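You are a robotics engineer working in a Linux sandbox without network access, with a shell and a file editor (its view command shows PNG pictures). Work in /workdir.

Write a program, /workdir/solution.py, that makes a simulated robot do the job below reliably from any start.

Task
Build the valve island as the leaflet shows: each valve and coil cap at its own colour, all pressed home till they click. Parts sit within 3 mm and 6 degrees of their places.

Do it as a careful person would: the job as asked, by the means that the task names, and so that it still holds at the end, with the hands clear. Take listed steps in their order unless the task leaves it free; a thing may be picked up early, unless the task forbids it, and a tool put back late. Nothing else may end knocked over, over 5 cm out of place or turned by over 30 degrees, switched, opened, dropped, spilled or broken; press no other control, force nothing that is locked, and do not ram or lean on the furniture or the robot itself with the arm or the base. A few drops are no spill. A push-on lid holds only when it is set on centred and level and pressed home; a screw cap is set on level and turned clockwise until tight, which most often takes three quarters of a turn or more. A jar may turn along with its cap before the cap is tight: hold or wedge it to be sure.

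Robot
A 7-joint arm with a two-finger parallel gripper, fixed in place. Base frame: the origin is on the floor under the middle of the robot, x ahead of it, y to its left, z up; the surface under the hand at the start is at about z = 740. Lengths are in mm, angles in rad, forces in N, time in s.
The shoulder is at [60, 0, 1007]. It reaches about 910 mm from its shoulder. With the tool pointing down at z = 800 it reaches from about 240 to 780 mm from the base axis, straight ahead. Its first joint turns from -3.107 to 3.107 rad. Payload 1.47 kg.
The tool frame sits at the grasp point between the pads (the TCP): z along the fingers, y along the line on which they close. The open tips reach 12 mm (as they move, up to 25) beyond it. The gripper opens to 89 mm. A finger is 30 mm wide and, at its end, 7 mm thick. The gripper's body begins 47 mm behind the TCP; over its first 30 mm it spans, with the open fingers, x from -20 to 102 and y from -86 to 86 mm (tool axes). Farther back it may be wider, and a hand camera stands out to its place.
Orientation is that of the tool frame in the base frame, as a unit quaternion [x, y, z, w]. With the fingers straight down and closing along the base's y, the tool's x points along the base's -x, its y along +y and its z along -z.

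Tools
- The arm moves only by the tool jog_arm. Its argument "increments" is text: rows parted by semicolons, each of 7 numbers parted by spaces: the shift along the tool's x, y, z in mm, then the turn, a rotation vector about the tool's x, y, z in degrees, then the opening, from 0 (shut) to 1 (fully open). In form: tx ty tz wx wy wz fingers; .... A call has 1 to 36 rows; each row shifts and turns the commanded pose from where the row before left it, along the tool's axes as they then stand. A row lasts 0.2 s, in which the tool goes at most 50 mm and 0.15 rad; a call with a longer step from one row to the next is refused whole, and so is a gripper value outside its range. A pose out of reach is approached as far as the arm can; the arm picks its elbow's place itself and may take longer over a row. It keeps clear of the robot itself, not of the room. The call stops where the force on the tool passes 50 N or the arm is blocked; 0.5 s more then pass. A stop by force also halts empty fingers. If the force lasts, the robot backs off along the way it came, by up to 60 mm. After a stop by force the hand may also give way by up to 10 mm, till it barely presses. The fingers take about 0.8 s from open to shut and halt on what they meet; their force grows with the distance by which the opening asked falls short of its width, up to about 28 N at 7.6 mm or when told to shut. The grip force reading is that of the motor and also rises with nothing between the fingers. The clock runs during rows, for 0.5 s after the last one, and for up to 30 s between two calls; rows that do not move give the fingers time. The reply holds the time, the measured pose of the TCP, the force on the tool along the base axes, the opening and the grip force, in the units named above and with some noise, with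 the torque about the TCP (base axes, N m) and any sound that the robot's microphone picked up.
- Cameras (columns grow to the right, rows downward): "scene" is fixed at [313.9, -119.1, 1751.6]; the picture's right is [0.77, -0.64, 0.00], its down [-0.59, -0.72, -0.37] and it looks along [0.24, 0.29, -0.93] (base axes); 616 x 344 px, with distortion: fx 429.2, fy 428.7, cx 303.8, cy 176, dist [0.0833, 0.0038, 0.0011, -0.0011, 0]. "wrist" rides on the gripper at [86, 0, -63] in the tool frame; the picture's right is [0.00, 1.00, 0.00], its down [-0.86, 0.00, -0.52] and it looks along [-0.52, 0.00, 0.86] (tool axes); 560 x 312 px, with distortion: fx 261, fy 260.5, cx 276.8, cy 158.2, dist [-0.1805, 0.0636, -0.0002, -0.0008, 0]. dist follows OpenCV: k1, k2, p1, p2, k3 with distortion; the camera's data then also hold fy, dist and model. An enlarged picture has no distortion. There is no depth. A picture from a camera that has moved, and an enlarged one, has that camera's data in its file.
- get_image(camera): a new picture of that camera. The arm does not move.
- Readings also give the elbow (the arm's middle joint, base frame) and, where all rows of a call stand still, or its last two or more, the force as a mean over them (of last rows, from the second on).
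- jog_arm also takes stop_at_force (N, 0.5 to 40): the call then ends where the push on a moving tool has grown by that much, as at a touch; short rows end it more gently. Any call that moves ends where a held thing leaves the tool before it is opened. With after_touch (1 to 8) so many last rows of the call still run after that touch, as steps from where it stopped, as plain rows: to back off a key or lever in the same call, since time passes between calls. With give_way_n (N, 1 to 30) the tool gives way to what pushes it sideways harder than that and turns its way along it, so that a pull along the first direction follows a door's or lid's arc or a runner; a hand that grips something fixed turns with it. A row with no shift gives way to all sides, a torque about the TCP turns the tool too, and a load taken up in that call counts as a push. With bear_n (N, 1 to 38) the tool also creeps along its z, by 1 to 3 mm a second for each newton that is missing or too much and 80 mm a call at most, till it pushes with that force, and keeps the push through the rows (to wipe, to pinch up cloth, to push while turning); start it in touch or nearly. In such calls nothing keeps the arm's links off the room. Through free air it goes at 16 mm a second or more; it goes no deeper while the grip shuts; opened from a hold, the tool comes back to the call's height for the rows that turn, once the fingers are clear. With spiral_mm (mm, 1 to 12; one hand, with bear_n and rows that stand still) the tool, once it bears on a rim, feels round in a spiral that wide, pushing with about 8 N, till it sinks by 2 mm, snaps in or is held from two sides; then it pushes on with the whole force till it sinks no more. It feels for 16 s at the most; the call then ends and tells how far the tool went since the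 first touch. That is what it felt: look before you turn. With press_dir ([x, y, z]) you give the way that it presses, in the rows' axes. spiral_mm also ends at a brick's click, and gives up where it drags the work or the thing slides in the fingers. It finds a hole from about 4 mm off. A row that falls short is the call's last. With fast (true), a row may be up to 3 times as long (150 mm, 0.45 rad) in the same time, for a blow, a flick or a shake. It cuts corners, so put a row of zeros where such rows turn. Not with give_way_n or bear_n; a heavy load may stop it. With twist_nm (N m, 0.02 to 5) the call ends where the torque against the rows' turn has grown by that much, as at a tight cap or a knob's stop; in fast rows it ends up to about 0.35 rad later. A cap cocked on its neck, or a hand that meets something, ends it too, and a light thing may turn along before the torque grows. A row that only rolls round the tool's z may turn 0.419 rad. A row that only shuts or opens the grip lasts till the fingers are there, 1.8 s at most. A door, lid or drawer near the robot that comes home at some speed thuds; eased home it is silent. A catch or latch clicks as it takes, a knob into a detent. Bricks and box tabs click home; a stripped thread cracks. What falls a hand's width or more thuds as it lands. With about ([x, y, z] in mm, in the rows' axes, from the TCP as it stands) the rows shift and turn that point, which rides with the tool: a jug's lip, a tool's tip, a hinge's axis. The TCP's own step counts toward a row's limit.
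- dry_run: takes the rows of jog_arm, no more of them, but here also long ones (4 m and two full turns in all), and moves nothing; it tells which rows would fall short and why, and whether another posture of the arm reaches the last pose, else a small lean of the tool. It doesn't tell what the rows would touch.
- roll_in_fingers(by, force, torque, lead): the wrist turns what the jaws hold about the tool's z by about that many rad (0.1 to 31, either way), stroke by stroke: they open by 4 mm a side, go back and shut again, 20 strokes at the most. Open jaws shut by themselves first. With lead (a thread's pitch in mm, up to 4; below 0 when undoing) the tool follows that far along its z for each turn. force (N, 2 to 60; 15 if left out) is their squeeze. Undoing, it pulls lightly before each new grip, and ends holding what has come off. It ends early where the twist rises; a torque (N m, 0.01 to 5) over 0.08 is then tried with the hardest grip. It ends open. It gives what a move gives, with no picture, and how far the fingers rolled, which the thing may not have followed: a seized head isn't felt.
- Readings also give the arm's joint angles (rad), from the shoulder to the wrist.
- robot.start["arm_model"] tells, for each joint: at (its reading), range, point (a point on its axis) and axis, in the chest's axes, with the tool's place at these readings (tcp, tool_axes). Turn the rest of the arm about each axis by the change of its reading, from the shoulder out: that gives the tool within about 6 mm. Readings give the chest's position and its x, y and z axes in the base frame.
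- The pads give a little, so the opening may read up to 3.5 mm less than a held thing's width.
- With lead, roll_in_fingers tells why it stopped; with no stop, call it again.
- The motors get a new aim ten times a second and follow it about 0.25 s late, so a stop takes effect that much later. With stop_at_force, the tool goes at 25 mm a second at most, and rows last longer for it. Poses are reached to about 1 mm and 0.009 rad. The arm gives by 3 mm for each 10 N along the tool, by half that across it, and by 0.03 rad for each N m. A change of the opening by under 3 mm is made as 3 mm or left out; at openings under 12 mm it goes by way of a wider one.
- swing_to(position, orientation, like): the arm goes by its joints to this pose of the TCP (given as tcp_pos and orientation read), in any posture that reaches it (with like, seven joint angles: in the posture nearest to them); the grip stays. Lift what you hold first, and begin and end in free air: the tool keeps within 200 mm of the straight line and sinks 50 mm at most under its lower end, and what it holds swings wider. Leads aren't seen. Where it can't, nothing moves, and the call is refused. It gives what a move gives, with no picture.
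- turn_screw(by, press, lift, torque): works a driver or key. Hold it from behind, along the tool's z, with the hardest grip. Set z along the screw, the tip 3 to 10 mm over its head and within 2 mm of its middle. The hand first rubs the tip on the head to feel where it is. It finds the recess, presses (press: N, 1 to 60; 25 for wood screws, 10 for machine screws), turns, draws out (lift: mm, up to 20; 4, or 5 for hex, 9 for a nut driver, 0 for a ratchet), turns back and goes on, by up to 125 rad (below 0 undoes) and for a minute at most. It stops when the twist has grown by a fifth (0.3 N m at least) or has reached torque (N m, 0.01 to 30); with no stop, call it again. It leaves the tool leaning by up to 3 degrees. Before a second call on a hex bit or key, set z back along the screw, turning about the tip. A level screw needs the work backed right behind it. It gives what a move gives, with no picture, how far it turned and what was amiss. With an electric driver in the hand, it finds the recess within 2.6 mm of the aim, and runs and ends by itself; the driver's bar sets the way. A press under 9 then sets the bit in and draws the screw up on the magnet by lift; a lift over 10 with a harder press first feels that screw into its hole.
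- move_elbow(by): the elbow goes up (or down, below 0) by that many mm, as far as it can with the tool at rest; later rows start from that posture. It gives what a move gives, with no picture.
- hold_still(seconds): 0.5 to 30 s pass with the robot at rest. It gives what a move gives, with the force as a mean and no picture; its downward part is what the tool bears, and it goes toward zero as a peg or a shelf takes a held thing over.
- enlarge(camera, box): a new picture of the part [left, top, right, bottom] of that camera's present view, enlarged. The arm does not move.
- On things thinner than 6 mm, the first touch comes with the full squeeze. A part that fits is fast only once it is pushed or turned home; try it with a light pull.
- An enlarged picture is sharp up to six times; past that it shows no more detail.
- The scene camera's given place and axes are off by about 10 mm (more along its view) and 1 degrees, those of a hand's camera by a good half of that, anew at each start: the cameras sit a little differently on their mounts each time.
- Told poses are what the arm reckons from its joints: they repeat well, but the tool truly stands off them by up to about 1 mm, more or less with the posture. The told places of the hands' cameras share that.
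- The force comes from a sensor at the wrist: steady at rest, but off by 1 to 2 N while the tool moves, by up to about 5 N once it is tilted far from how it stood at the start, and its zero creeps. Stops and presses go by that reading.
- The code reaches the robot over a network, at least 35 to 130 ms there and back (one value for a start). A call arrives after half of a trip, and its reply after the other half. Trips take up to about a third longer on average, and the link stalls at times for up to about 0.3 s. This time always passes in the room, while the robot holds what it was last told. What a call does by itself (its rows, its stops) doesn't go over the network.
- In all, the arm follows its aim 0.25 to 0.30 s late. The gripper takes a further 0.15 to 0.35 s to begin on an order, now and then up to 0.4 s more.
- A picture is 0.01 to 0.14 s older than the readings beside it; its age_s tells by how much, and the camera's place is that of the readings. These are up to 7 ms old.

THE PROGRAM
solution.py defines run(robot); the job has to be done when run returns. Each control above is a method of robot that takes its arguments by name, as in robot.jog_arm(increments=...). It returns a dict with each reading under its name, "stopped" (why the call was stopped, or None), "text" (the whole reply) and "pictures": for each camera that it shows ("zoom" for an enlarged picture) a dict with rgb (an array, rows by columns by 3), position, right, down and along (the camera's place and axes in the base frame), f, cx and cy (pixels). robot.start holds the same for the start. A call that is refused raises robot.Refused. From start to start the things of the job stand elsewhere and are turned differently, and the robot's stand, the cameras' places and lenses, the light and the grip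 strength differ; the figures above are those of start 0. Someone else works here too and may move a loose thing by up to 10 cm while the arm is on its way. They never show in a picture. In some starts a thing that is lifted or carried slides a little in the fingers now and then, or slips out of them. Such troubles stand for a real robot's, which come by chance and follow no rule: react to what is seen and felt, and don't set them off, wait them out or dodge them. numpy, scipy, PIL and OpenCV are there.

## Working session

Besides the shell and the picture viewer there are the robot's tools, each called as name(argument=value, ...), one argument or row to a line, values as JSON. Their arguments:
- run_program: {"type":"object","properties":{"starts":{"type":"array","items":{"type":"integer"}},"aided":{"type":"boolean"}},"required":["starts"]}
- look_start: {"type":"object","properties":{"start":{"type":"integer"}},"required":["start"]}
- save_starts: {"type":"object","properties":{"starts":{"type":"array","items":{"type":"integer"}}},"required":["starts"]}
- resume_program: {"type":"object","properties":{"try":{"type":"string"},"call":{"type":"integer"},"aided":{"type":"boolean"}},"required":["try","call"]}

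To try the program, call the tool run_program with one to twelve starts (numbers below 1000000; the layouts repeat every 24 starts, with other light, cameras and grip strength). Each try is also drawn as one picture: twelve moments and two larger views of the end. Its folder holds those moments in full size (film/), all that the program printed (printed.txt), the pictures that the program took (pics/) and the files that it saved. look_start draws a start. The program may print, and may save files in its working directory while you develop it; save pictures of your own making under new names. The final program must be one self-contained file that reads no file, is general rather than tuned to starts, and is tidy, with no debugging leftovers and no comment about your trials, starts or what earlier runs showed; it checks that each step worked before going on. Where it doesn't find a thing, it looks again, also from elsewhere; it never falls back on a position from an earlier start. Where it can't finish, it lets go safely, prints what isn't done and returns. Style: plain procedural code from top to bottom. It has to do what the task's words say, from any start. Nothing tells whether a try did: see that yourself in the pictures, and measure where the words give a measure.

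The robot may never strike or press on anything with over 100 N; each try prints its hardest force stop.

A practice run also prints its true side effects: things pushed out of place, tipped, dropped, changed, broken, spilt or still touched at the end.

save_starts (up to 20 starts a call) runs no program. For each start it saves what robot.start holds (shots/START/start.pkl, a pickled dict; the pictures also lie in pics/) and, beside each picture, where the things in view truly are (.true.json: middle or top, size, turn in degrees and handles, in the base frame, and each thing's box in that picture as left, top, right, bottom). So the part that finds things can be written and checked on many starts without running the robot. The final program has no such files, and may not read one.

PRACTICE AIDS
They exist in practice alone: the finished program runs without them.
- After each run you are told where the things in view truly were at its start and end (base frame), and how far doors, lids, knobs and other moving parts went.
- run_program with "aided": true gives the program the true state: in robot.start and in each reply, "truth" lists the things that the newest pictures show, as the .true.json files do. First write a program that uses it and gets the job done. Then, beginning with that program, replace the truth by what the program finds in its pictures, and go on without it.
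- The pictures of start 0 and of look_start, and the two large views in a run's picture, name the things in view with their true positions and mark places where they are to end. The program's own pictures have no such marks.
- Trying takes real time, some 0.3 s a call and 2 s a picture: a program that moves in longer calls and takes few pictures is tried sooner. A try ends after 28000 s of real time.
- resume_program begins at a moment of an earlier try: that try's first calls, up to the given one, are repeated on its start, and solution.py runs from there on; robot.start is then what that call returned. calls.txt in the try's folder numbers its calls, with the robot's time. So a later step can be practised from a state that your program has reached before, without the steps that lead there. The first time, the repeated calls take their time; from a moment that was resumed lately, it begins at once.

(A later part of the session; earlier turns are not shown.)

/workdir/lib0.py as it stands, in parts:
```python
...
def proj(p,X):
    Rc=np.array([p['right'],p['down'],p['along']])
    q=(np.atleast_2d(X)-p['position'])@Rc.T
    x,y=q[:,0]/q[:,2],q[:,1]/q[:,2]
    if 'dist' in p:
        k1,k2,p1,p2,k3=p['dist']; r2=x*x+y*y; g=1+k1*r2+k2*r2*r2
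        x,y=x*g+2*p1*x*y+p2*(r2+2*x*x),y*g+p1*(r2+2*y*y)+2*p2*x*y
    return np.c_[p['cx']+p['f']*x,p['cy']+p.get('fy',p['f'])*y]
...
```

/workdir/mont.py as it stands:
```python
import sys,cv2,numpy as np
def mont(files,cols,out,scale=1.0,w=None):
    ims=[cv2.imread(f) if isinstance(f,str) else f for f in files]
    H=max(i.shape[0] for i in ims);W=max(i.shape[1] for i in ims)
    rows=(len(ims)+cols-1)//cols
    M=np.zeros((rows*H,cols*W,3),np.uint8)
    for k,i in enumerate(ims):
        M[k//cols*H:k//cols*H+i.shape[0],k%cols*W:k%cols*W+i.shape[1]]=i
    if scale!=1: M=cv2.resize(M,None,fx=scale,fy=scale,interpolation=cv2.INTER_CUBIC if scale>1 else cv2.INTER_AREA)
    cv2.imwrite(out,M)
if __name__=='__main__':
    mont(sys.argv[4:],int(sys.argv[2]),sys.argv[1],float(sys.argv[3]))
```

View /workdir/v/a.png

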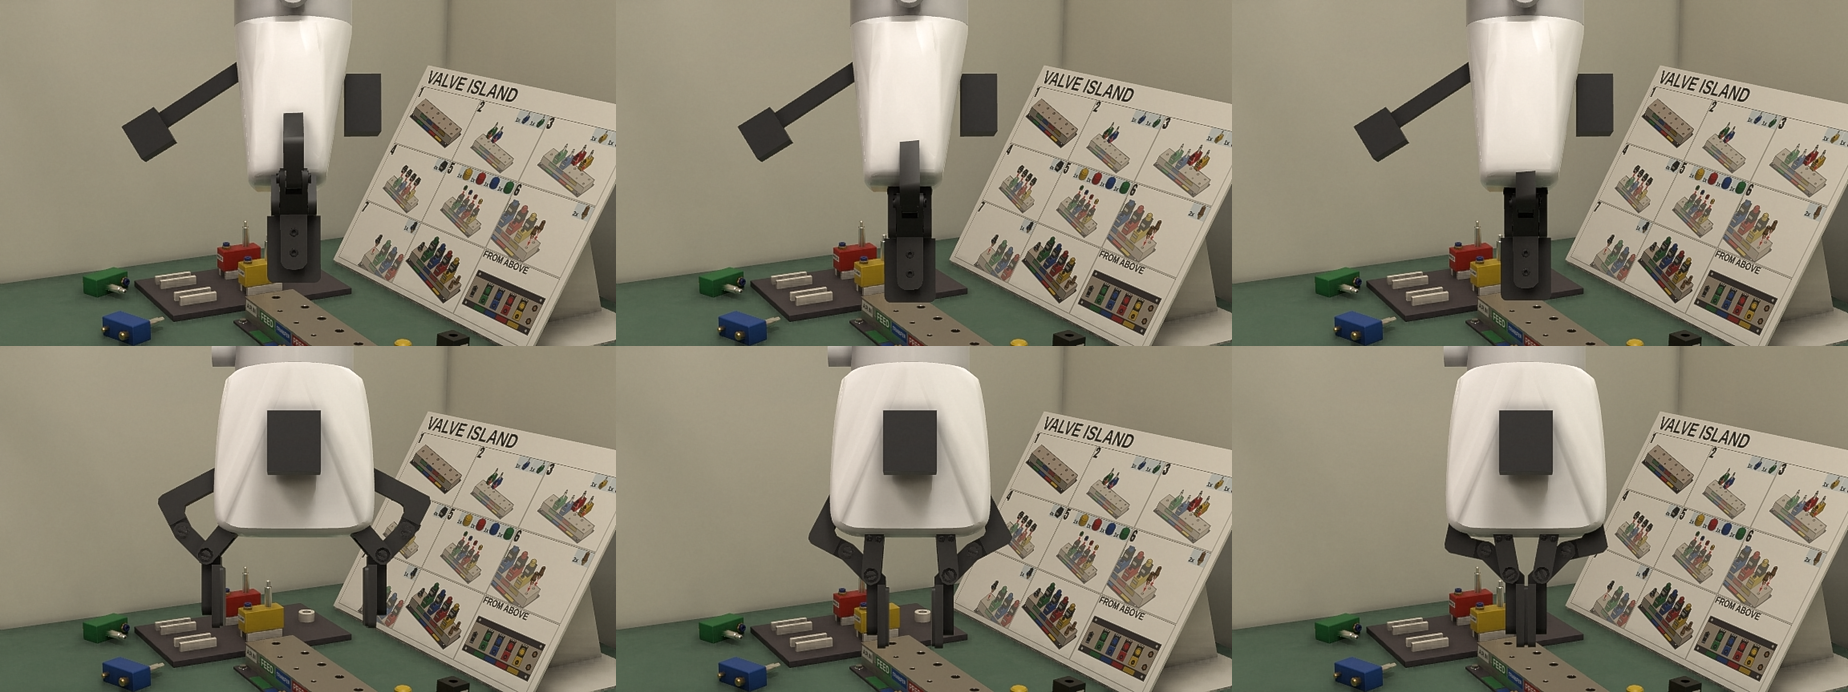

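View /workdir/v/b.png

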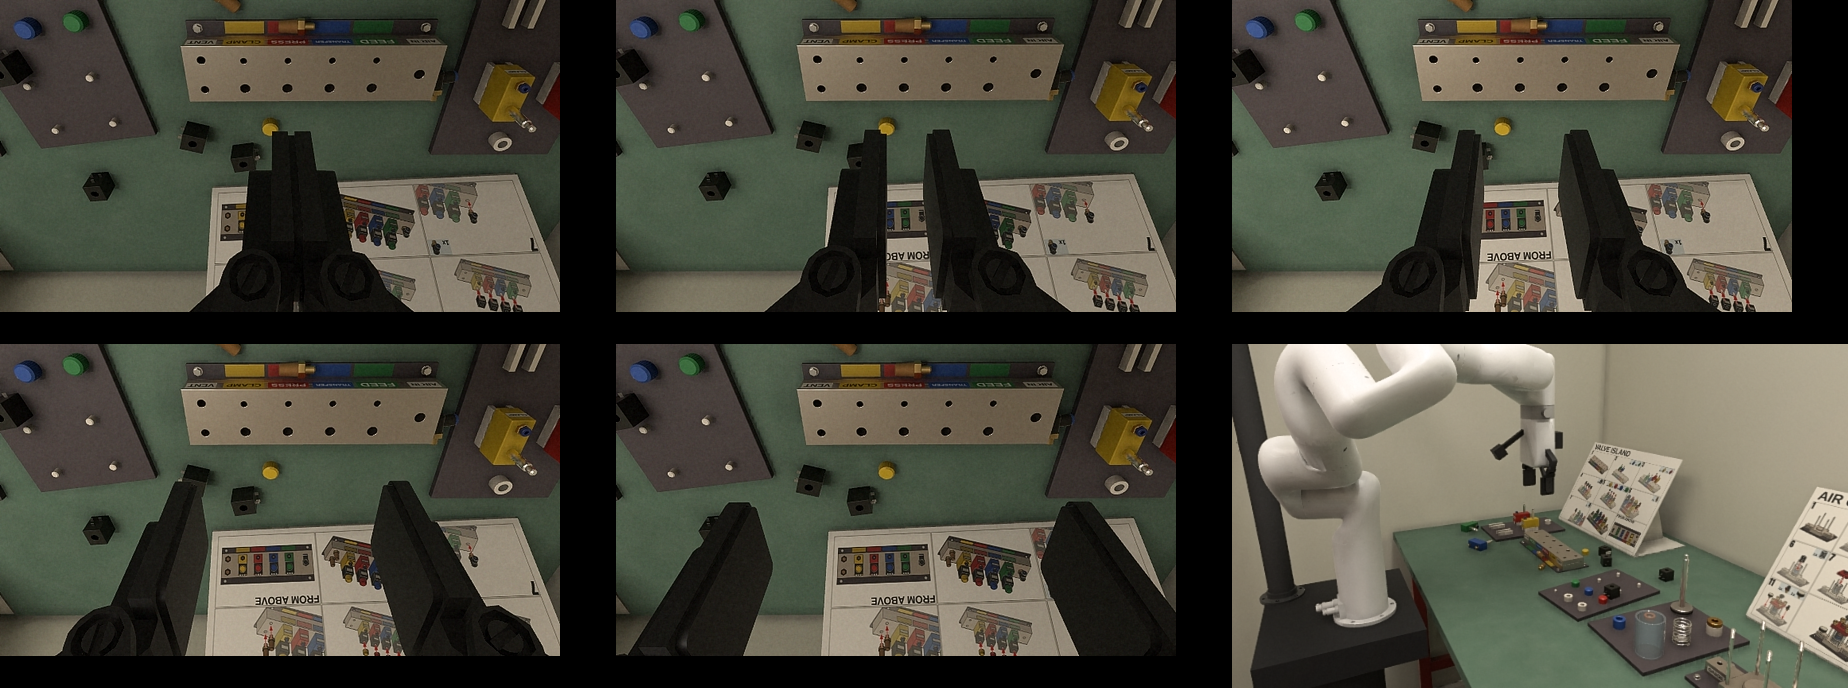

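View /workdir/v/c.png

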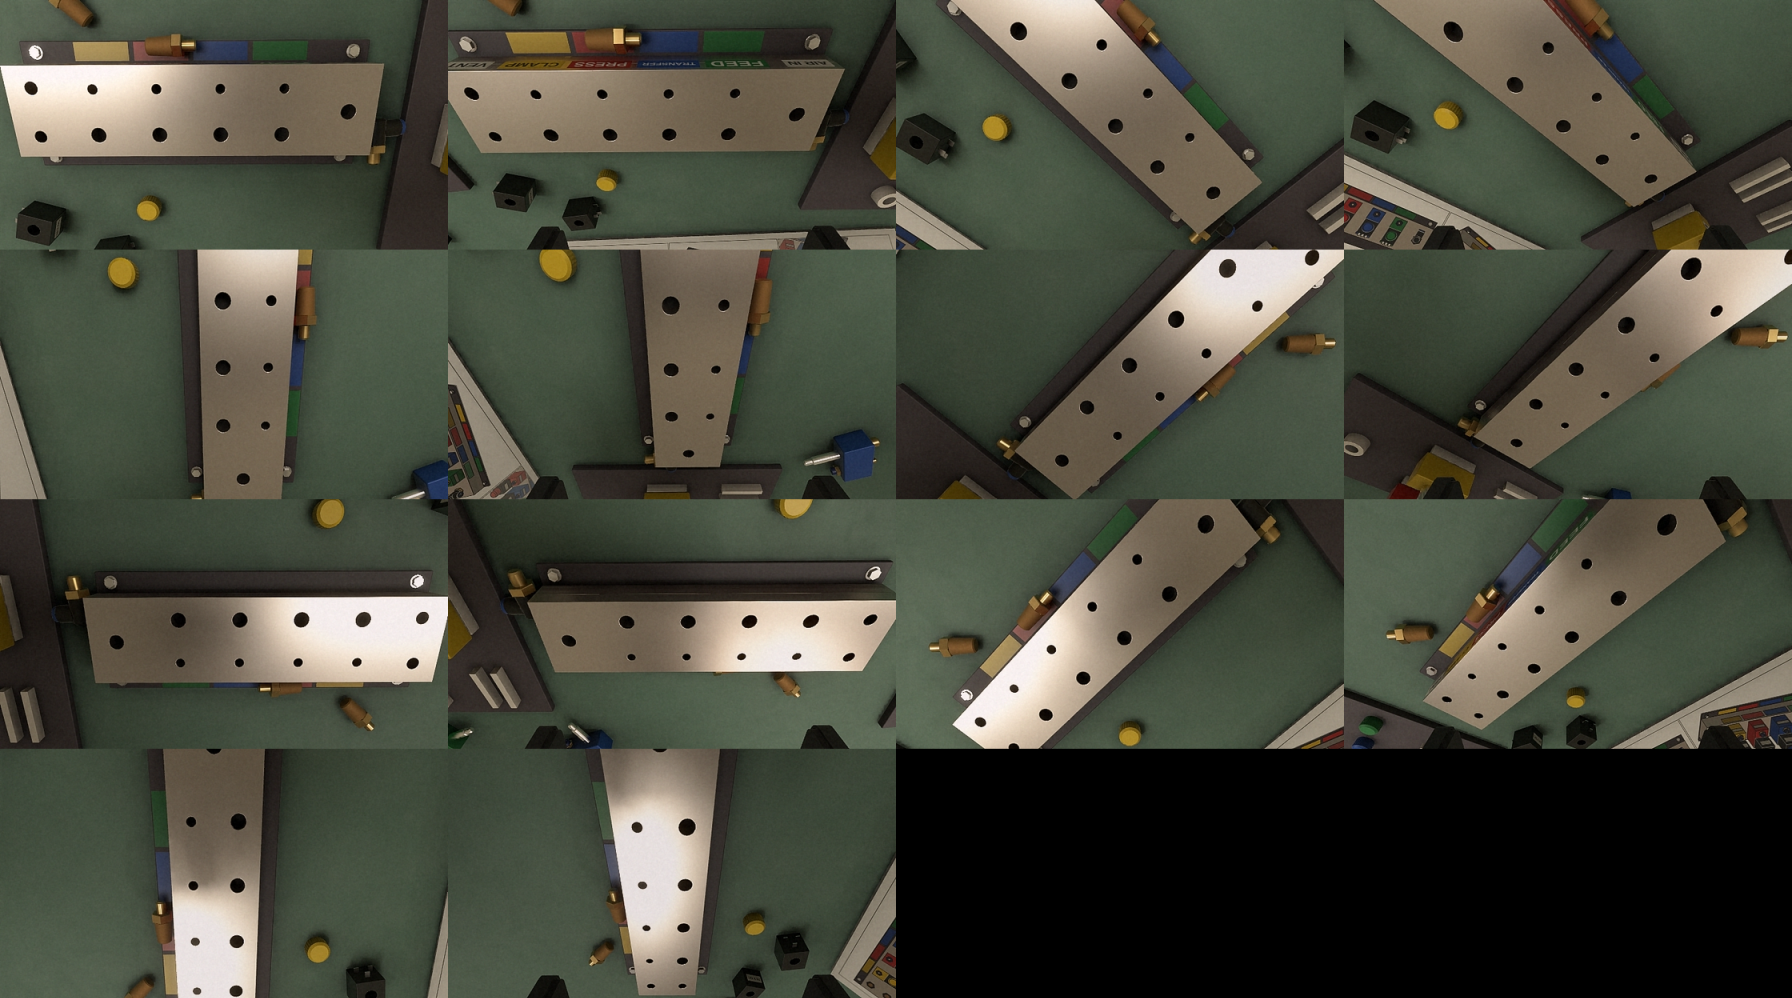

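```bash
cd /workdir; python3 - <<'E'
import pickle,numpy as np,cv2
from scipy.spatial.transform import Rotation as Rot
from lib0 import *
from mont import mont
L=pickle.load(open('runs/009_start48/look1.pkl','rb'))
ims=[]
for o in (L[0],L[2],L[3],L[4]):
    R=Rot.from_quat(o['q']).as_matrix(); z=o['z']
    ax=R[:,0] if o['name']=='side' else R[:,1]
    s=3.
    u,v=np.meshgrid(np.arange(-110*3,110*3)/s,np.arange(-170*3,40*3)/s)
    X=np.array(o['tcp'])+u.reshape(-1,1)*ax+v.reshape(-1,1)*R[:,2]
    uv=proj(z,X).astype(np.float32).reshape(*u.shape,2)
    im=cv2.remap(z['rgb'][:,:,::-1].copy(),uv[...,0],uv[...,1],cv2.INTER_CUBIC)
    im=(255*(im/255.)**0.6).astype(np.uint8)
    for a in range(-100,101,20):
        cv2.line(im,(int((a+110)*3),0),(int((a+110)*3),630),(0,0,255) if a==0 else (255,200,0),1); cv2.putText(im,str(a),(int((a+110)*3),625),0,.4,(0,0,255))
    for a in range(-160,41,20):
        cv2.line(im,(0,int((a+170)*3)),(660,int((a+170)*3)),(0,0,255) if a==0 else (255,200,0),1); cv2.putText(im,str(a),(0,int((a+170)*3)),0,.4,(0,0,255))
    ims.append(im)
mont(ims,2,'v/a.png')
E
```

```text
(no output)
```

View /workdir/v/a.png

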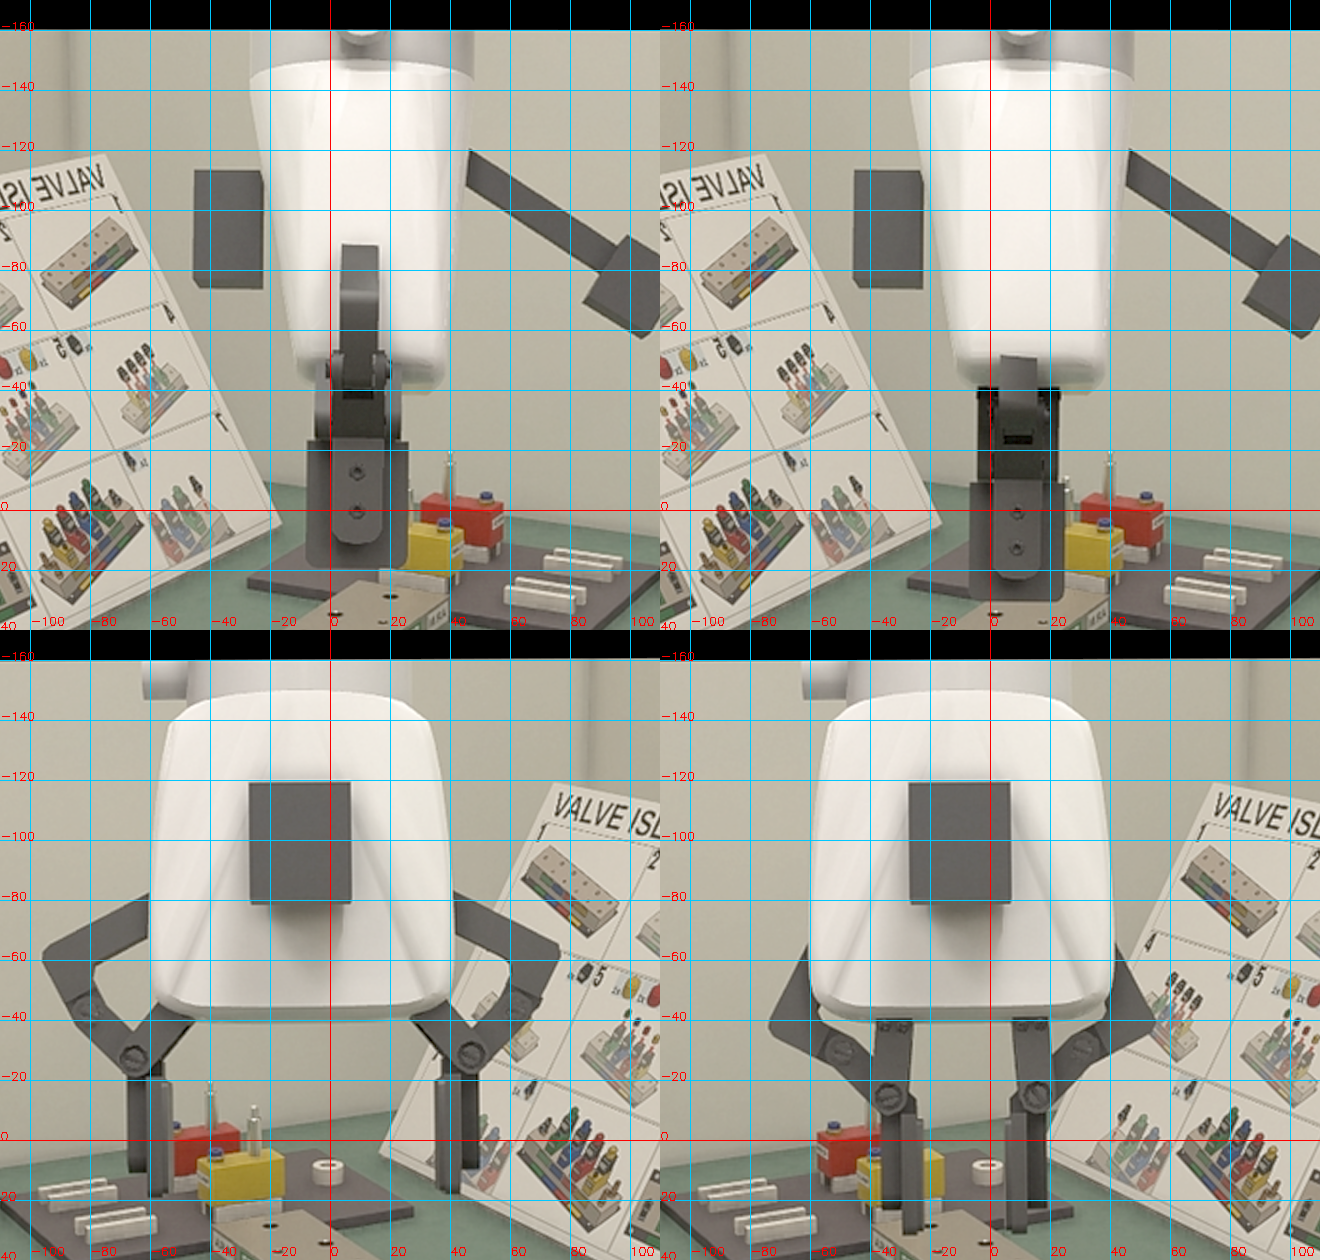

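```bash
cd /workdir; cat > ba.py <<'E'
import pickle,numpy as np,cv2
from scipy.spatial.transform import Rotation as Rot
from scipy.optimize import least_squares
from lib0 import *
L=[o for o in pickle.load(open('runs/009_start48/look1.pkl','rb')) if o['name']=='man']
def holes(z):
    g=cv2.cvtColor(z['rgb'],cv2.COLOR_RGB2GRAY).astype(np.float32)
    k=cv2.getStructuringElement(cv2.MORPH_ELLIPSE,(41,41))
    bg=cv2.morphologyEx(cv2.GaussianBlur(g,(0,0),1),cv2.MORPH_CLOSE,k)
    m=((g<0.55*bg)&(bg>85)).astype(np.uint8)
    out=[]
    for c in cv2.findContours(m,cv2.RETR_EXTERNAL,cv2.CHAIN_APPROX_NONE)[0]:
        if len(c)<15: continue
        e=cv2.fitEllipse(c); A=cv2.contourArea(c)
        if abs(A/(np.pi*e[1][0]*e[1][1]/4)-1)<0.06 and e[1][0]/e[1][1]>0.5 and c.min()>1 and c[:,0,0].max()<558 and c[:,0,1].max()<310: out.append((e[0],e[1][1]+1))
    return out
def back(z,uv,h):
    d=z['along']+(uv[0]-z['cx'])/z['f']*z['right']+(uv[1]-z['cy'])/z['f']*z['down']
    return z['position']+d*(h-z['position'][2])/d[2]
H0=[]
obs=[]
for i,o in enumerate(L):
    for uv,d in holes(o['z']):
        X=back(o['z'],uv,772)
        if not(555<X[0]<620 and 30<X[1]<290): continue
        for j,h in enumerate(H0):
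            if np.linalg.norm(h-X)<14: break
        else: H0.append(X); j=len(H0)-1
        obs.append((i,j,uv,d))
print(len(H0),len(obs))
def cam(z,x):
    Rc=np.array([z['right'],z['down'],z['along']])
    R2=Rot.from_rotvec(x[3:6]).as_matrix()@Rc
    return dict(position=z['position']+x[:3]@Rc,right=R2[0],down=R2[1],along=R2[2],f=z['f']*(1+x[6]),cx=z['cx'],cy=z['cy'])
def res(x,ff):
    x=x.copy(); x[6]*=ff
    return np.concatenate([proj(cam(L[i]['z'],x),x[7+3*j:10+3*j])[0]-uv for i,j,uv,d in obs])
for ff in (0,1):
    s=least_squares(res,np.r_[np.zeros(7),np.ravel(H0)],args=(ff,),loss='soft_l1')
    print(s.x[:7].round(4),np.std(s.fun)); H=s.x[7:].reshape(-1,3)
    for j in np.argsort(H[:,1]):
        ds=[d*np.dot(H[j]-L[i]['z']['position'],L[i]['z']['along'])/L[i]['z']['f'] for i,jj,uv,d in obs if jj==j]
        print(H[j].round(2),len(ds),np.median(ds).round(2))
    r=s.fun.reshape(-1,2)
    for i in range(len(L)):
        m=np.array([o[0]==i for o in obs]); print(i,r[m].mean(0).round(2),r[m].std(0).round(2),round(L[i]['z']['f']),end=' | ')
    print()
E
python3 ba.py
```

```text
Traceback (most recent call last):
  File "/workdir/ba.py", line 23, in <module>
    for uv,d in holes(o['z']):
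                ~~~~~^^^^^^^^
  File "/workdir/ba.py", line 15, in holes
    if abs(A/(np.pi*e[1][0]*e[1][1]/4)-1)<0.06 and e[1][0]/e[1][1]>0.5 and c.min()>1 and c[:,0,0].max()<558 and c[:,0,1].max()<310: out.append((e[0],e[1][1]+1))
           ~^^~~~~~~~~~~~~~~~~~~~~~~~~
ZeroDivisionError: float division by zero
```

```bash
cd /workdir; sed -i 's/if len(c)<15: continue/if len(c)<15 or cv2.contourArea(c)<30: continue/' ba.py; python3 ba.py
```

```text
9 107
[-5.00660e+00  1.76120e+00  9.82340e+00  3.00000e-04  5.00000e-04
 -5.20000e-03  5.76067e+01] 0.18039978439991816
[593.07  65.09 771.48] 12 12.34
[561.05  65.17 771.46] 9 7.82
[593.16 109.11 771.38] 14 11.75
[561.11 109.16 771.45] 12 7.54
[593.22 153.13 771.45] 14 11.25
[561.2  153.17 771.45] 12 7.3
[593.28 197.19 771.54] 13 11.36
[561.31 197.24 771.42] 10 7.44
[577.37 243.33 771.51] 11 11.87
0 [0.09 0.11] [0.11 0.08] 414 | 1 [ 0.16 -0.15] [0.07 0.08] 321 | 2 [0.15 0.12] [0.05 0.07] 414 | 3 [-0.25 -0.3 ] [0.17 0.15] 322 | 4 [-0.13 -0.07] [0.06 0.09] 412 | 5 [0.   0.03] [0.06 0.13] 322 | 6 [ 0.09 -0.07] [0.05 0.12] 414 | 7 [-0.14  0.31] [0.1  0.11] 322 | 8 [-0.02  0.02] [0.09 0.06] 412 | 9 [ 0.22 -0.19] [0.18 0.14] 322 | 10 [-0.08  0.06] [0.07 0.07] 414 | 11 [-0.11  0.07] [0.17 0.08] 322 | 12 [-0.15 -0.16] [0.19 0.11] 415 | 13 [0.13 0.1 ] [0.05 0.12] 321 | 
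[-5.0264e+00  2.3422e+00  9.3732e+00 -4.0000e-04  6.0000e-04 -5.3000e-03
 -7.2000e-03] 0.17302484270419985
[593.08  64.4  771.88] 12 12.32
[560.81  64.45 771.81] 9 7.81
[593.18 108.72 771.72] 14 11.72
[560.88 108.77 771.78] 12 7.53
[593.25 153.07 771.73] 14 11.24
[560.99 153.12 771.74] 12 7.29
[593.32 197.48 771.84] 13 11.35
[561.12 197.53 771.76] 10 7.42
[577.3  243.95 771.88] 11 11.87
0 [0.09 0.11] [0.1 0.1] 414 | 1 [ 0.15 -0.12] [0.1  0.11] 321 | 2 [0.13 0.13] [0.03 0.07] 414 | 3 [-0.32 -0.31] [0.2 0.2] 322 | 4 [-0.14 -0.07] [0.05 0.07] 412 | 5 [-0.01 -0.  ] [0.07 0.09] 322 | 6 [ 0.12 -0.08] [0.06 0.11] 414 | 7 [-0.1   0.29] [0.07 0.07] 322 | 8 [-0.06  0.05] [0.08 0.07] 412 | 9 [ 0.16 -0.14] [0.11 0.14] 322 | 10 [-0.06  0.06] [0.08 0.06] 414 | 11 [-0.05  0.06] [0.17 0.12] 322 | 12 [-0.15 -0.16] [0.18 0.12] 415 | 13 [0.12 0.1 ] [0.05 0.12] 321 | 
```

```bash
mkdir -p /workdir/src; cd /workdir; cat > src/10_base.py <<'E'
from types import SimpleNamespace as Bag

import cv2
import numpy as np
from scipy import ndimage
from scipy.optimize import least_squares
from scipy.spatial import ConvexHull
from scipy.spatial.transform import Rotation

X, Y, Z = np.eye(3)


class Stuck(Exception):
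    """A step that did not work out; the caller tries it another way or gives up."""


# ---------------------------------------------------------------- poses (4 x 4 matrices, mm)

def unit(v):
    v = np.asarray(v, float)
    return v / np.maximum(np.linalg.norm(v, axis=-1, keepdims=True), 1e-9)


def pose(rotation=np.eye(3), place=(0, 0, 0)):
    """One pose, or a stack of them, from rotation matrices and places."""
    rotation, place = np.asarray(rotation, float), np.asarray(place, float)
    out = np.zeros(np.broadcast_shapes(rotation.shape[:-2], place.shape[:-1]) + (4, 4))
    out[..., :3, :3], out[..., :3, 3], out[..., 3, 3] = rotation, place, 1
    return out


def turn(axis, degrees):
    return Rotation.from_rotvec(np.radians(degrees)[..., None] * unit(axis)).as_matrix()


def inverse(p):
    back = np.swapaxes(p[..., :3, :3], -1, -2)
    return pose(back, -(back @ p[..., :3, 3:])[..., 0])


def carry(p, points):
    """Points given in the frame of p (or of each p of a stack), in the outer frame."""
    points = np.asarray(points, float)
    if points.ndim == 1:
        return p[..., :3, :3] @ points + p[..., :3, 3]
    return points @ np.swapaxes(p[..., :3, :3], -1, -2) + p[..., None, :3, 3]


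def shifted(p, shift):
    return pose(p[..., :3, :3], p[..., :3, 3] + shift)


def nudged(p, step):
    """p shifted by step[:3] and turned by the rotation vector step[3:], both in its own axes."""
    return p @ pose(Rotation.from_rotvec(step[3:]).as_matrix(), step[:3])


def step_between(a, b):
    """The step with which nudged() takes a to b."""
    d = inverse(a) @ b
    return np.r_[d[:3, 3], Rotation.from_matrix(d[:3, :3]).as_rotvec()]


def frame_along(z, x):
    """The rotation with this z axis whose x axis lies nearest to x."""
    z = unit(z)
    y = unit(np.cross(z, x))
    return np.stack([np.cross(y, z), y, np.broadcast_to(z, y.shape)], axis=-1)


def heading(degrees):
    angle = np.radians(degrees)
    return np.stack([np.cos(angle), np.sin(angle), 0 * angle], axis=-1)


def grid(*axes):
    return np.stack(np.meshgrid(*axes, indexing="ij"), axis=-1).reshape(-1, len(axes)).astype(float)
E
cat > src/30_arm.py <<'E'


# ---------------------------------------------------------------- the arm's kinematics

def read_arm(start):
    model = start["arm_model"]
    chest = pose(np.array(start["chest axes"]).T, start["chest position"])
    axes = unit(np.array(model["axis"]) @ chest[:3, :3].T)
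    tool = pose(Rotation.from_matrix(np.array(model["tool_axes"]).T).as_matrix(), model["tcp"])
    return Bag(at=np.array(model["at"]), limits=np.array(model["range"]), axes=axes,
               points=carry(chest, model["point"]), tool=chest @ tool,
               cross=np.array([np.cross(np.eye(3), axis) for axis in axes]))


def arm_frames(arm, joints):
    """A point on each joint, its axis and the tool's pose, for a stack of postures."""
    rotation, place = np.tile(np.eye(3), (len(joints), 1, 1)), np.zeros((len(joints), 3))
    points, axes = [], []
    for j, cross in enumerate(arm.cross):
        points.append(rotation @ arm.points[j] + place)
        axes.append(rotation @ arm.axes[j])
        angle = (joints[:, j] - arm.at[j])[:, None, None]
        rotation = rotation @ (np.eye(3) + np.sin(angle) * cross + (1 - np.cos(angle)) * (cross @ cross))
        place = points[-1] - rotation @ arm.points[j]
    return np.stack(points, 1), np.stack(axes, 1), pose(rotation, place) @ arm.tool


def solve_joints(arm, goals, joints, swivel=None, rounds=30):
    """Postures for a stack of tool poses, begun from the given ones, and which of them are good.

    A good posture reaches its pose, is not stretched out, and has room left in every joint.
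    With swivel, the third joint is drawn toward that angle, which sets the elbow's place.
    """
    joints = np.array(np.broadcast_to(joints, (len(goals), 7)))
    for step in range(rounds):
        points, axes, tool = arm_frames(arm, joints)
        twist = Rotation.from_matrix(goals[:, :3, :3] @ np.swapaxes(tool[:, :3, :3], 1, 2)).as_rotvec()
        error = np.c_[(goals[:, :3, 3] - tool[:, :3, 3]) / 300, twist]
        rates = np.concatenate([np.cross(axes, tool[:, None, :3, 3] - points) / 300, axes], axis=2)
        pull = np.zeros_like(joints)
        if swivel is not None and step < rounds - 4:
            pull[:, 2] = 0.6 * (swivel - joints[:, 2])
        square = np.swapaxes(rates, 1, 2) @ rates
        wanted = error - (pull[:, None] @ rates)[:, 0]
        change = pull + (rates @ np.linalg.solve(square + 0.002 * np.eye(6), wanted[..., None]))[..., 0]
        joints += change / np.maximum(1, np.abs(change).max(1, keepdims=True) / 0.5)
        joints[:, 1::2] = np.clip(joints[:, 1::2], *arm.limits[1::2].T)
    joints[:, ::2] = (joints[:, ::2] + np.pi) % (2 * np.pi) - np.pi
    room = np.minimum(joints - arm.limits[:, 0], arm.limits[:, 1] - joints).min(1)
    good = (np.abs(error).max(1) < 0.002) & (room > 0.15) & (np.linalg.eigvalsh(square)[:, 0] > 0.008)
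    return joints, good
E
cat > /tmp/t.py <<'E'
import pickle,time
exec(open('src/10_base.py').read()); exec(open('src/30_arm.py').read())
st=pickle.load(open('shots/48/start.pkl','rb')); arm=read_arm(st)
L=pickle.load(open('runs/009_start48/look1.pkl','rb'))
for o in L:
    if 'j' in o:
        p,a,t=arm_frames(arm,np.array([o['j']]))
        T=pose(Rotation.from_quat(o['q']).as_matrix(),o['tcp'])
        q,g=solve_joints(arm,T[None],np.array(o['j']))
        print(o['j'],step_between(T,t[0]).round(3),g)
p,a,t=arm_frames(arm,np.array([[0,0,0,np.pi/2,0,np.pi/2,0.]])); print(p.round(1),a.round(2),t.round(2))
E
python3 /tmp/t.py
```

```text
[-0.347, 0.681, 0.888, 1.396, -0.435, 1.463, -2.594] [-0.14   0.149  0.222  0.001 -0.001 -0.002] [ True]
[-0.592, 0.354, 0.97, 2.044, -0.503, 0.778, -2.475] [-0.122  0.485 -0.202  0.    -0.001 -0.001] [ True]
[0.613, 0.51, -0.363, 1.447, 0.093, 1.363, 2.615] [-0.255 -0.058 -0.447  0.001 -0.002  0.002] [ True]
[0.726, 0.248, -0.492, 2.033, 0.295, 0.759, 2.405] [-0.781  0.493 -0.276 -0.001 -0.003 -0.002] [ True]
[0.475, 0.365, -0.103, 1.653, -0.133, 1.19, 2.004] [-0.427  0.544  0.18  -0.002  0.     0.   ] [ True]
[0.206, 0.309, 0.009, 1.887, 0.211, 0.918, 1.663] [ 0.09   0.331  0.701 -0.001  0.    -0.001] [ True]
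[0.325, 0.22, 0.061, 1.88, -0.213, 0.984, 1.276] [-0.122  0.047  0.584 -0.001  0.001  0.   ] [ True]
[0.147, 0.436, 0.087, 1.672, 0.122, 1.133, 0.955] [-0.746 -0.391  0.178  0.001  0.001 -0.001] [ True]
[0.168, 0.127, 0.161, 2.028, -0.103, 0.82, 0.391] [ 0.187 -0.863 -0.392  0.     0.001  0.001] [ True]
[0.251, 0.517, 0.024, 1.534, 0.04, 1.258, 0.262] [-0.011 -0.373  0.425  0.001 -0.     0.   ] [ True]
[-0.452, 0.546, 0.848, 1.58, -0.255, 1.271, -1.937] [ 0.664  0.234  0.349  0.    -0.    -0.002] [ True]
[-0.15, 0.332, 0.567, 1.918, -0.431, 0.916, -1.709] [-0.089  0.229  0.073 -0.001  0.     0.   ] [ True]
[-0.429, 0.318, 0.703, 1.831, -0.038, 1.021, -1.311] [ 0.782 -0.618  0.585  0.001 -0.     0.   ] [ True]
[-0.11, 0.469, 0.579, 1.71, -0.449, 1.148, -0.93] [ 0.268 -0.203 -0.27  -0.002 -0.     0.001] [ True]
[[[6.0000e+01 2.0000e-01 1.0070e+03]
  [6.0000e+01 2.0000e-01 1.0070e+03]
  [6.0000e+01 2.0000e-01 1.3000e+03]
  [1.1250e+02 2.0000e-01 1.3000e+03]
  [4.5500e+02 4.0000e-01 1.3775e+03]
  [4.5500e+02 4.0000e-01 1.3775e+03]
  [5.3100e+02 4.0000e-01 1.2805e+03]]] [[[ 0.  0.  1.]
  [-0.  1.  0.]
  [-0.  0.  1.]
  [-0.  1. -0.]
  [ 1.  0. -0.]
  [-0.  1. -0.]
  [-0. -0. -1.]]] [[[ 1.0000e+00  0.0000e+00 -0.0000e+00  5.3099e+02]
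  [ 0.0000e+00 -1.0000e+00 -0.0000e+00  3.4000e-01]
  [-0.0000e+00  0.0000e+00 -1.0000e+00  1.1307e+03]
  [ 0.0000e+00  0.0000e+00  0.0000e+00  1.0000e+00]]]
```

```bash
cd /workdir; cat > src/20_tmp.py <<'E'


TABLE_GUESS = 740.0
MANIFOLD_HEIGHT = 32.0
STATIONS = {"green": -66.0, "blue": -22.0, "red": 22.0, "yellow": 66.0}
HOLES = np.array([(x, y, 0) for x in STATIONS.values() for y in (-16, 16)] + [(-112, 0, 0), (110, -16, 0), (110, 16, 0)], float)
E
cat > src/40_tmp.py <<'E'


def note(job, reply):
    job.tool = pose(Rotation.from_quat(reply["orientation"]).as_matrix(), reply["tcp_pos"])
    job.joints = np.array(reply["joint angles"])
    job.gap = reply["finger_gap"]
    job.reply = reply
    return reply


def postures(job, goals):
    """For each tool pose, the good posture with least cost (inf where none)."""
    bearing = np.arctan2(goals[:, 1, 3], goals[:, 0, 3] - 60)
    best, cost = np.zeros((len(goals), 7)), np.full(len(goals), np.inf)
    for swivel in (0, 0.8, -0.8):
        seed = np.tile([0, 0.3, swivel, 1.6, 0, 1.2, 0.], (len(goals), 1))
        seed[:, 0] = bearing - 0.7 * swivel
        seed[:, 6] = bearing - np.arctan2(goals[:, 1, 0], goals[:, 0, 0])
        joints, good = solve_joints(job.arm, goals, seed, swivel)
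        c = np.where(good, np.abs(joints - job.joints).max(1) * 0.3 + abs(swivel), np.inf)
        best[c < cost], cost = joints[c < cost], np.minimum(c, cost)
    return best, cost


def swing(job, goal, joints):
    return note(job, job.robot.swing_to(position=goal[:3, 3].tolist(), like=joints.tolist(),
                                        orientation=Rotation.from_matrix(goal[:3, :3]).as_quat().tolist()))


def told_pose(picture):
    axes = np.array([picture["right"], picture["down"], picture["along"]]).T
    return pose(Rotation.from_matrix(axes).as_matrix(), picture["position"])


def project(view, points):
    q = carry(inverse(view.pose), points)
    return q[..., :2] / np.maximum(q[..., 2:], 1e-3) * view.f + view.centre


def rays(view, pixels):
    d = (np.asarray(pixels, float) - view.centre) / view.f
    return np.concatenate([d, np.ones(d.shape[:-1] + (1,))], -1) @ view.pose[:3, :3].T


def on_level(view, pixels, level):
    d = rays(view, pixels)
    return view.pose[:3, 3] + d * ((level - view.pose[2, 3]) / d[..., 2:])


def snap(job, box):
    picture = job.robot.enlarge(camera="wrist", box=[int(round(b)) for b in box])["pictures"]["zoom"]
    told = told_pose(picture)
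    return Bag(told=told, pose=told @ job.lens_error, f=picture["f"], gap=job.gap,
               centre=np.array([picture["cx"], picture["cy"]]), rgb=picture["rgb"])


def snap_at(job, point, radius):
    lens = job.lens
    q = carry(inverse(job.tool @ job.mount @ job.lens_error), point)
    centre = cv2.projectPoints(q[None], np.zeros(3), np.zeros(3), lens.matrix, lens.dist)[0].ravel()
    half = np.minimum(lens.size / lens.size[1] * max(radius / q[2] * lens.matrix[0, 0], lens.size[1] / 12), lens.size / 2)
    centre = np.clip(centre, half, lens.size - half)
    return snap(job, [*(centre - half), *(centre + half)])


def aim(job, point, direction, distance, rolls):
    down = heading(np.array(rolls, float))
    camera = pose(frame_along(direction, np.cross(down, direction)), point - unit(direction) * distance)
    return camera @ inverse(job.mount @ job.lens_error)


def go(job, goals):
    joints, cost = postures(job, goals)
    for k in np.argsort(cost)[:4]:
        if np.isfinite(cost[k]):
            try:
                return swing(job, goals[k], joints[k])
            except job.robot.Refused as e:
                print('refused', e)
    raise Stuck("no way")


def dark_spots(view, size):
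    grey = cv2.GaussianBlur(cv2.cvtColor(view.rgb, cv2.COLOR_RGB2GRAY).astype(np.float32), (0, 0), 0.7)
    around = cv2.morphologyEx(grey, cv2.MORPH_CLOSE, cv2.getStructuringElement(cv2.MORPH_ELLIPSE, (size | 1,) * 2))
    count, labels, stats, centres = cv2.connectedComponentsWithStats((grey < 0.6 * around).astype(np.uint8))
    spots = []
    for k in range(1, count):
        left, top, width, height, area = stats[k]
        if area < 5 or min(left, top) == 0 or left + width == grey.shape[1] or top + height == grey.shape[0]:
            continue
        pixels = np.argwhere(labels[top:top + height, left:left + width] == k)
        spread = np.linalg.eigvalsh(np.cov(pixels.T, bias=True) + np.eye(2) / 12)
        if spread[0] > 0.25 * spread[1] and area > 0.93 * 4 * np.pi * np.sqrt(spread.prod()):
            spots.append(centres[k])
    return np.reshape(spots, (-1, 2))


def match_holes(view, level):
    """The manifold's pose if its pattern of holes shows in the view, else None."""
    spots = dark_spots(view, int(16 * view.f / (view.pose[2, 3] - level)))
    seen = on_level(view, spots, level) @ [1, 1j, 0]
    pattern = HOLES @ [1, 1j, 0]
    best = (0, None)
    for a, b in np.argwhere(np.abs(np.abs(seen[:, None] - seen) / 88 - 1) < 0.1):
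        for first in range(4):
            scale = (seen[b] - seen[a]) / 88
            places = seen[a] + (pattern - pattern[first]) * scale
            miss = np.abs(places[:, None] - seen).min(1)
            score = np.maximum(0, 1 - (miss / 5) ** 2).sum()
            if score > best[0]:
                origin = seen[a] - pattern[first] * scale
                best = score, pose(turn(Z, np.degrees(np.angle(scale))), (origin.real, origin.imag, level))
    print('holes', best[0])
    return best[1] if best[0] > 8.5 else None


def calibrate(job):
    full = [0, 0, *job.lens.size]
    found = None
    for bearing in (-15, 25, -55, 60, -90):
        target = heading(bearing) * 600 + Z * TABLE_GUESS
        go(job, aim(job, target, -Z, 420, bearing + np.array([180.])))
        view = snap(job, [100, 30, 460, 230]); job.log.append(('find', view))
        found = match_holes(view, TABLE_GUESS + MANIFOLD_HEIGHT)
        if found is not None:
            break
    yaw = np.degrees(np.arctan2(found[1, 0], found[0, 0]))
    views = []
    for roll, lean, distance in ((-90, 0, 260), (-90, 35, 200), (-30, 10, 220), (20, 50, 230), (-150, 50, 230), (-200, 10, 220), (-90, 58, 210)):
        direction = -Z * np.cos(np.radians(lean)) + heading(yaw + roll) * np.sin(np.radians(lean))
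        try:
            go(job, aim(job, found[:3, 3], direction, distance, [yaw + roll]))
        except Stuck:
            print('skip', roll, lean); continue
        views.append(snap_at(job, found[:3, 3], 85)); job.log.append(('cal', views[-1]))
    spots = [dark_spots(v, int(18 * v.f / 200)) for v in views]
    def model(x):
        return nudged(np.eye(4), x[:6]), nudged(found, np.r_[x[6:9], 0, 0, x[9]])
    def misses(x, pairs):
        error, manifold = model(x)
        out = []
        for v, (k, uv) in zip(views, pairs):
            v.pose = v.told @ error
            out.append((project(v, carry(manifold, HOLES[k])) - uv).ravel())
        return np.concatenate(out + [x[:3] / 30, x[3:6] / 0.05])
    x = np.zeros(10)
    for gate in (None, 3):
        error, manifold = model(x)
        pairs = []
        for v, s in zip(views, spots):
            v.pose = v.told @ error
            seen = on_level(v, s, manifold[2, 3]); want = carry(manifold, HOLES)
            if gate is None:
                shifts = (seen[:, None] - want).reshape(-1, 3); shifts = shifts[np.linalg.norm(shifts, axis=1) < 30]
                fit = [np.maximum(0, 1 - np.linalg.norm((want + t)[:, None] - seen, axis=2).min(1) / 10).sum() for t in shifts]
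                want = want + shifts[np.argmax(fit)]
            d = np.linalg.norm(want[:, None] - seen, axis=2)
            k = np.flatnonzero(d.min(1) < (gate or 8))
            pairs.append((k, s[d.argmin(1)[k]]))
        r = least_squares(misses, x, args=(pairs,), loss="soft_l1", f_scale=0.5, x_scale=[1]*3+[.005]*3+[1]*3+[.005])
        x = r.x
    print('cal', x.round(4).tolist(), [len(k) for k, _ in pairs], np.std(r.fun).round(3))
    job.lens_error, job.manifold = model(x)
    print('manifold', job.manifold[:3, 3].round(2), np.degrees(np.arctan2(job.manifold[1, 0], job.manifold[0, 0])).round(2))


def begin(robot):
    job = Bag(robot=robot, arm=read_arm(robot.start), lens_error=np.eye(4), log=[])
    note(job, robot.start)
    p = robot.start["pictures"]["wrist"]
    job.mount = inverse(job.tool) @ told_pose(p)
    job.lens = Bag(matrix=np.array([[p["f"], 0, p["cx"]], [0, p["fy"], p["cy"]], [0, 0, 1]]), dist=np.array(p["dist"], float),
                   size=np.array(p["rgb"].shape[1::-1], float))
    return job
E
cat > /tmp/main.py <<'E'

import pickle
def run(robot):
    job = begin(robot)
    calibrate(job)
    M = job.manifold
    yaw = np.degrees(np.arctan2(M[1, 0], M[0, 0]))
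    for x in (-380, -190, 0, 190, 380):
        for y in (-30,):
            P = carry(M, [x, y, -32])
            try: go(job, aim(job, P, -Z, 400, [yaw - 90]))
            except Stuck: print('skip survey', x); continue
            job.log.append(('survey', snap(job, [0, 0, 560, 312])))
    pickle.dump(dict(log=job.log, M=M, err=job.lens_error, mount=job.mount, scene=robot.get_image(camera='scene')['pictures']['scene']), open('log.pkl', 'wb'))
E
cat src/10_base.py src/20_tmp.py src/30_arm.py src/40_tmp.py /tmp/main.py > solution.py
```

```text
(no output)
```

run_program(
  starts=[0,1,4],
)

```text
start 0: the program ran to its end; ended at 29 s after 27 calls; force stops 1, the hardest at 99 N; side effects: none; picture: runs/010_start0/film.png
truly, at the start (base frame, mm): solenoid coil middle [674.0, -2.0, 753.0], turned 163.0 degrees; solenoid coil middle [574.0, -181.0, 762.0], turned 101.0 degrees; solenoid coil middle [707.0, 57.0, 753.0], turned 10.0 degrees; solenoid coil middle [760.0, -143.0, 753.0], turned 95.0 degrees; green valve middle [432.0, 437.0, 752.0], turned -67.0 degrees; green coil cap middle [525.0, -98.0, 756.0], turned -82.0 degrees; blue valve middle [410.0, 277.0, 752.0], turned 23.0 degrees; blue coil cap middle [532.0, -148.0, 756.0], turned -82.0 degrees; red valve middle [599.0, 409.0, 787.0], turned -90.0 degrees; red coil cap middle [539.0, -197.0, 756.0], turned -82.0 degrees; yellow valve middle [599.0, 337.0, 787.0], turned -90.0 degrees; yellow coil cap middle [664.0, 91.0, 747.0], turned 32.0 degrees; bronze silencer middle [504.0, 47.0, 747.0], turned 136.0 degrees; bronze silencer middle [533.0, 118.0, 751.0], turned 1.0 degrees; inlet elbow middle [604.0, 281.0, 749.0], turned -46.0 degrees; clear barrel middle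 [512.0, -393.0, 784.0], turned -90.0 degrees
truly, at the end (base frame, mm): solenoid coil middle [674.0, -2.0, 753.0], turned 163.0 degrees; solenoid coil middle [574.0, -181.0, 762.0], turned 101.0 degrees; solenoid coil middle [707.0, 57.0, 753.0], turned 10.0 degrees; solenoid coil middle [760.0, -143.0, 753.0], turned 95.0 degrees; green valve middle [432.0, 437.0, 752.0], turned -67.0 degrees; green coil cap middle [525.0, -98.0, 756.0], turned -82.0 degrees; blue valve middle [410.0, 277.0, 752.0], turned 23.0 degrees; blue coil cap middle [532.0, -148.0, 756.0], turned -82.0 degrees; red valve middle [599.0, 409.0, 787.0], turned -90.0 degrees; red coil cap middle [539.0, -197.0, 756.0], turned -82.0 degrees; yellow valve middle [599.0, 337.0, 787.0], turned -90.0 degrees; yellow coil cap middle [664.0, 91.0, 747.0], turned 32.0 degrees; bronze silencer middle [504.0, 47.0, 747.0], turned 136.0 degrees; bronze silencer middle [533.0, 118.0, 751.0], turned 1.0 degrees; inlet elbow middle [604.0, 281.0, 749.0], turned -46.0 degrees; stop tube middle [512.0, -300.0, 759.0], turned -90.0 degrees
holes 6.638773623443901
holes 10.643595688621131
skip -90 58
cal [-1.8536, -7.058, -3.2426, 0.0005, 0.0021, -0.0006, -3.3478, 5.1442, -0.1758, 0.0007] [11, 11, 9, 7, 9, 9] 0.908
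manifold [577.93 131.11 771.82] -89.76

start 1: the program ran to its end; ended at 23 s after 21 calls; force stops 0; side effects: none; picture: runs/010_start1/film.png
truly, at the start (base frame, mm): solenoid coil middle [577.0, -407.0, 762.0], turned 4.0 degrees; solenoid coil middle [505.0, -441.0, 762.0], turned -12.0 degrees; solenoid coil middle [582.0, -508.0, 752.0], turned 114.0 degrees; solenoid coil middle [511.0, -524.0, 762.0], turned -123.0 degrees; green valve middle [827.0, 58.0, 763.0], turned 42.0 degrees; green coil cap middle [463.0, -343.0, 756.0], turned -140.0 degrees; blue valve middle [699.0, -81.0, 752.0], turned -94.0 degrees; blue coil cap middle [465.0, -396.0, 756.0], turned -96.0 degrees; red valve middle [884.0, -41.0, 787.0], turned -127.0 degrees; red coil cap middle [428.0, -429.0, 756.0], turned 156.0 degrees; yellow valve middle [828.0, -137.0, 762.0], turned -127.0 degrees; yellow coil cap middle [474.0, -268.0, 749.0], turned -31.0 degrees; bronze silencer middle [502.0, -229.0, 747.0], turned -120.0 degrees; bronze silencer middle [331.0, -402.0, 747.0], turned -125.0 degrees; inlet elbow middle [531.0, -144.0, 749.0], turned 141.0 degrees; coil board middle [482.0, -403.0, 750.0], turned -137.0 degrees
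truly, at the end (base frame, mm): solenoid coil middle [577.0, -407.0, 762.0], turned 4.0 degrees; solenoid coil middle [505.0, -441.0, 762.0], turned -12.0 degrees; solenoid coil middle [582.0, -508.0, 752.0], turned 114.0 degrees; solenoid coil middle [511.0, -524.0, 762.0], turned -123.0 degrees; green valve middle [827.0, 58.0, 763.0], turned 42.0 degrees; green coil cap middle [463.0, -343.0, 756.0], turned -140.0 degrees; blue valve middle [699.0, -81.0, 752.0], turned -94.0 degrees; blue coil cap middle [465.0, -396.0, 756.0], turned -96.0 degrees; red valve middle [884.0, -41.0, 787.0], turned -127.0 degrees; red coil cap middle [428.0, -429.0, 756.0], turned 156.0 degrees; yellow valve middle [828.0, -137.0, 762.0], turned -127.0 degrees; yellow coil cap middle [474.0, -268.0, 749.0], turned -31.0 degrees; bronze silencer middle [502.0, -229.0, 747.0], turned -120.0 degrees; bronze silencer middle [331.0, -402.0, 747.0], turned -125.0 degrees; inlet elbow middle [531.0, -144.0, 749.0], turned 141.0 degrees; stop tube middle [291.0, -504.0, 759.0], turned -135.0 degrees
holes 10.769107882282695
skip -200 10
skip -90 58
cal [2.1834, -4.4342, -10.3149, -0.0045, -0.0096, 0.0156, -1.0213, 3.9567, -1.32, -0.0167] [11, 11, 10, 9, 8] 0.834
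manifold [ 642.08 -245.39  770.68] -135.47
skip survey -380

start 4: the program ran to its end; ended at 33 s after 25 calls; force stops 0; side effects: none; picture: runs/010_start4/film.png
truly, at the start (base frame, mm): solenoid coil middle [131.0, -617.0, 762.0], turned 180.0 degrees; solenoid coil middle [-14.0, -637.0, 753.0], turned -96.0 degrees; solenoid coil middle [210.0, -683.0, 753.0], turned 123.0 degrees; solenoid coil middle [36.0, -768.0, 753.0], turned 49.0 degrees; green valve middle [583.0, -362.0, 756.0], turned 84.0 degrees; green coil cap middle [145.0, -555.0, 756.0], turned 180.0 degrees; blue valve middle [484.0, -426.0, 758.0], turned 174.0 degrees; blue coil cap middle [95.0, -555.0, 756.0], turned 180.0 degrees; red valve middle [644.0, -500.0, 763.0], turned -6.0 degrees; red coil cap middle [-9.0, -417.0, 747.0], turned -3.0 degrees; yellow valve middle [526.0, -568.0, 761.0], turned 132.0 degrees; yellow coil cap middle [108.0, -454.0, 749.0], turned 0.0 degrees; bronze silencer middle [372.0, -497.0, 747.0], turned 92.0 degrees; bronze silencer middle [58.0, -594.0, 756.0], turned 104.0 degrees; inlet elbow middle [339.0, -468.0, 758.0], turned -122.0 degrees
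truly, at the end (base frame, mm): solenoid coil middle [131.0, -617.0, 762.0], turned 180.0 degrees; solenoid coil middle [-14.0, -637.0, 753.0], turned -96.0 degrees; solenoid coil middle [210.0, -683.0, 753.0], turned 123.0 degrees; solenoid coil middle [36.0, -768.0, 753.0], turned 49.0 degrees; green valve middle [583.0, -362.0, 756.0], turned 84.0 degrees; green coil cap middle [145.0, -555.0, 756.0], turned 180.0 degrees; blue valve middle [484.0, -426.0, 758.0], turned 174.0 degrees; blue coil cap middle [95.0, -555.0, 756.0], turned 180.0 degrees; red valve middle [644.0, -500.0, 763.0], turned -6.0 degrees; red coil cap middle [-9.0, -417.0, 747.0], turned -3.0 degrees; yellow valve middle [526.0, -568.0, 761.0], turned 132.0 degrees; yellow coil cap middle [108.0, -454.0, 749.0], turned 0.0 degrees; bronze silencer middle [372.0, -497.0, 747.0], turned 92.0 degrees; bronze silencer middle [58.0, -594.0, 756.0], turned 104.0 degrees; inlet elbow middle [339.0, -468.0, 758.0], turned -122.0 degrees; stop tube middle [-100.0, -512.0, 759.0], turned -180.0 degrees
holes 0
holes 0
holes 10.636039428186523
skip -200 10
skip -90 58
cal [4.05, -1.389, -4.8088, -0.0019, 0.0076, -0.0044, 4.3863, 5.2487, -0.1241, 0.0093] [11, 11, 9, 8, 9] 0.768
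manifold [ 330.95 -576.85  771.88] 179.95
skip survey -380
```

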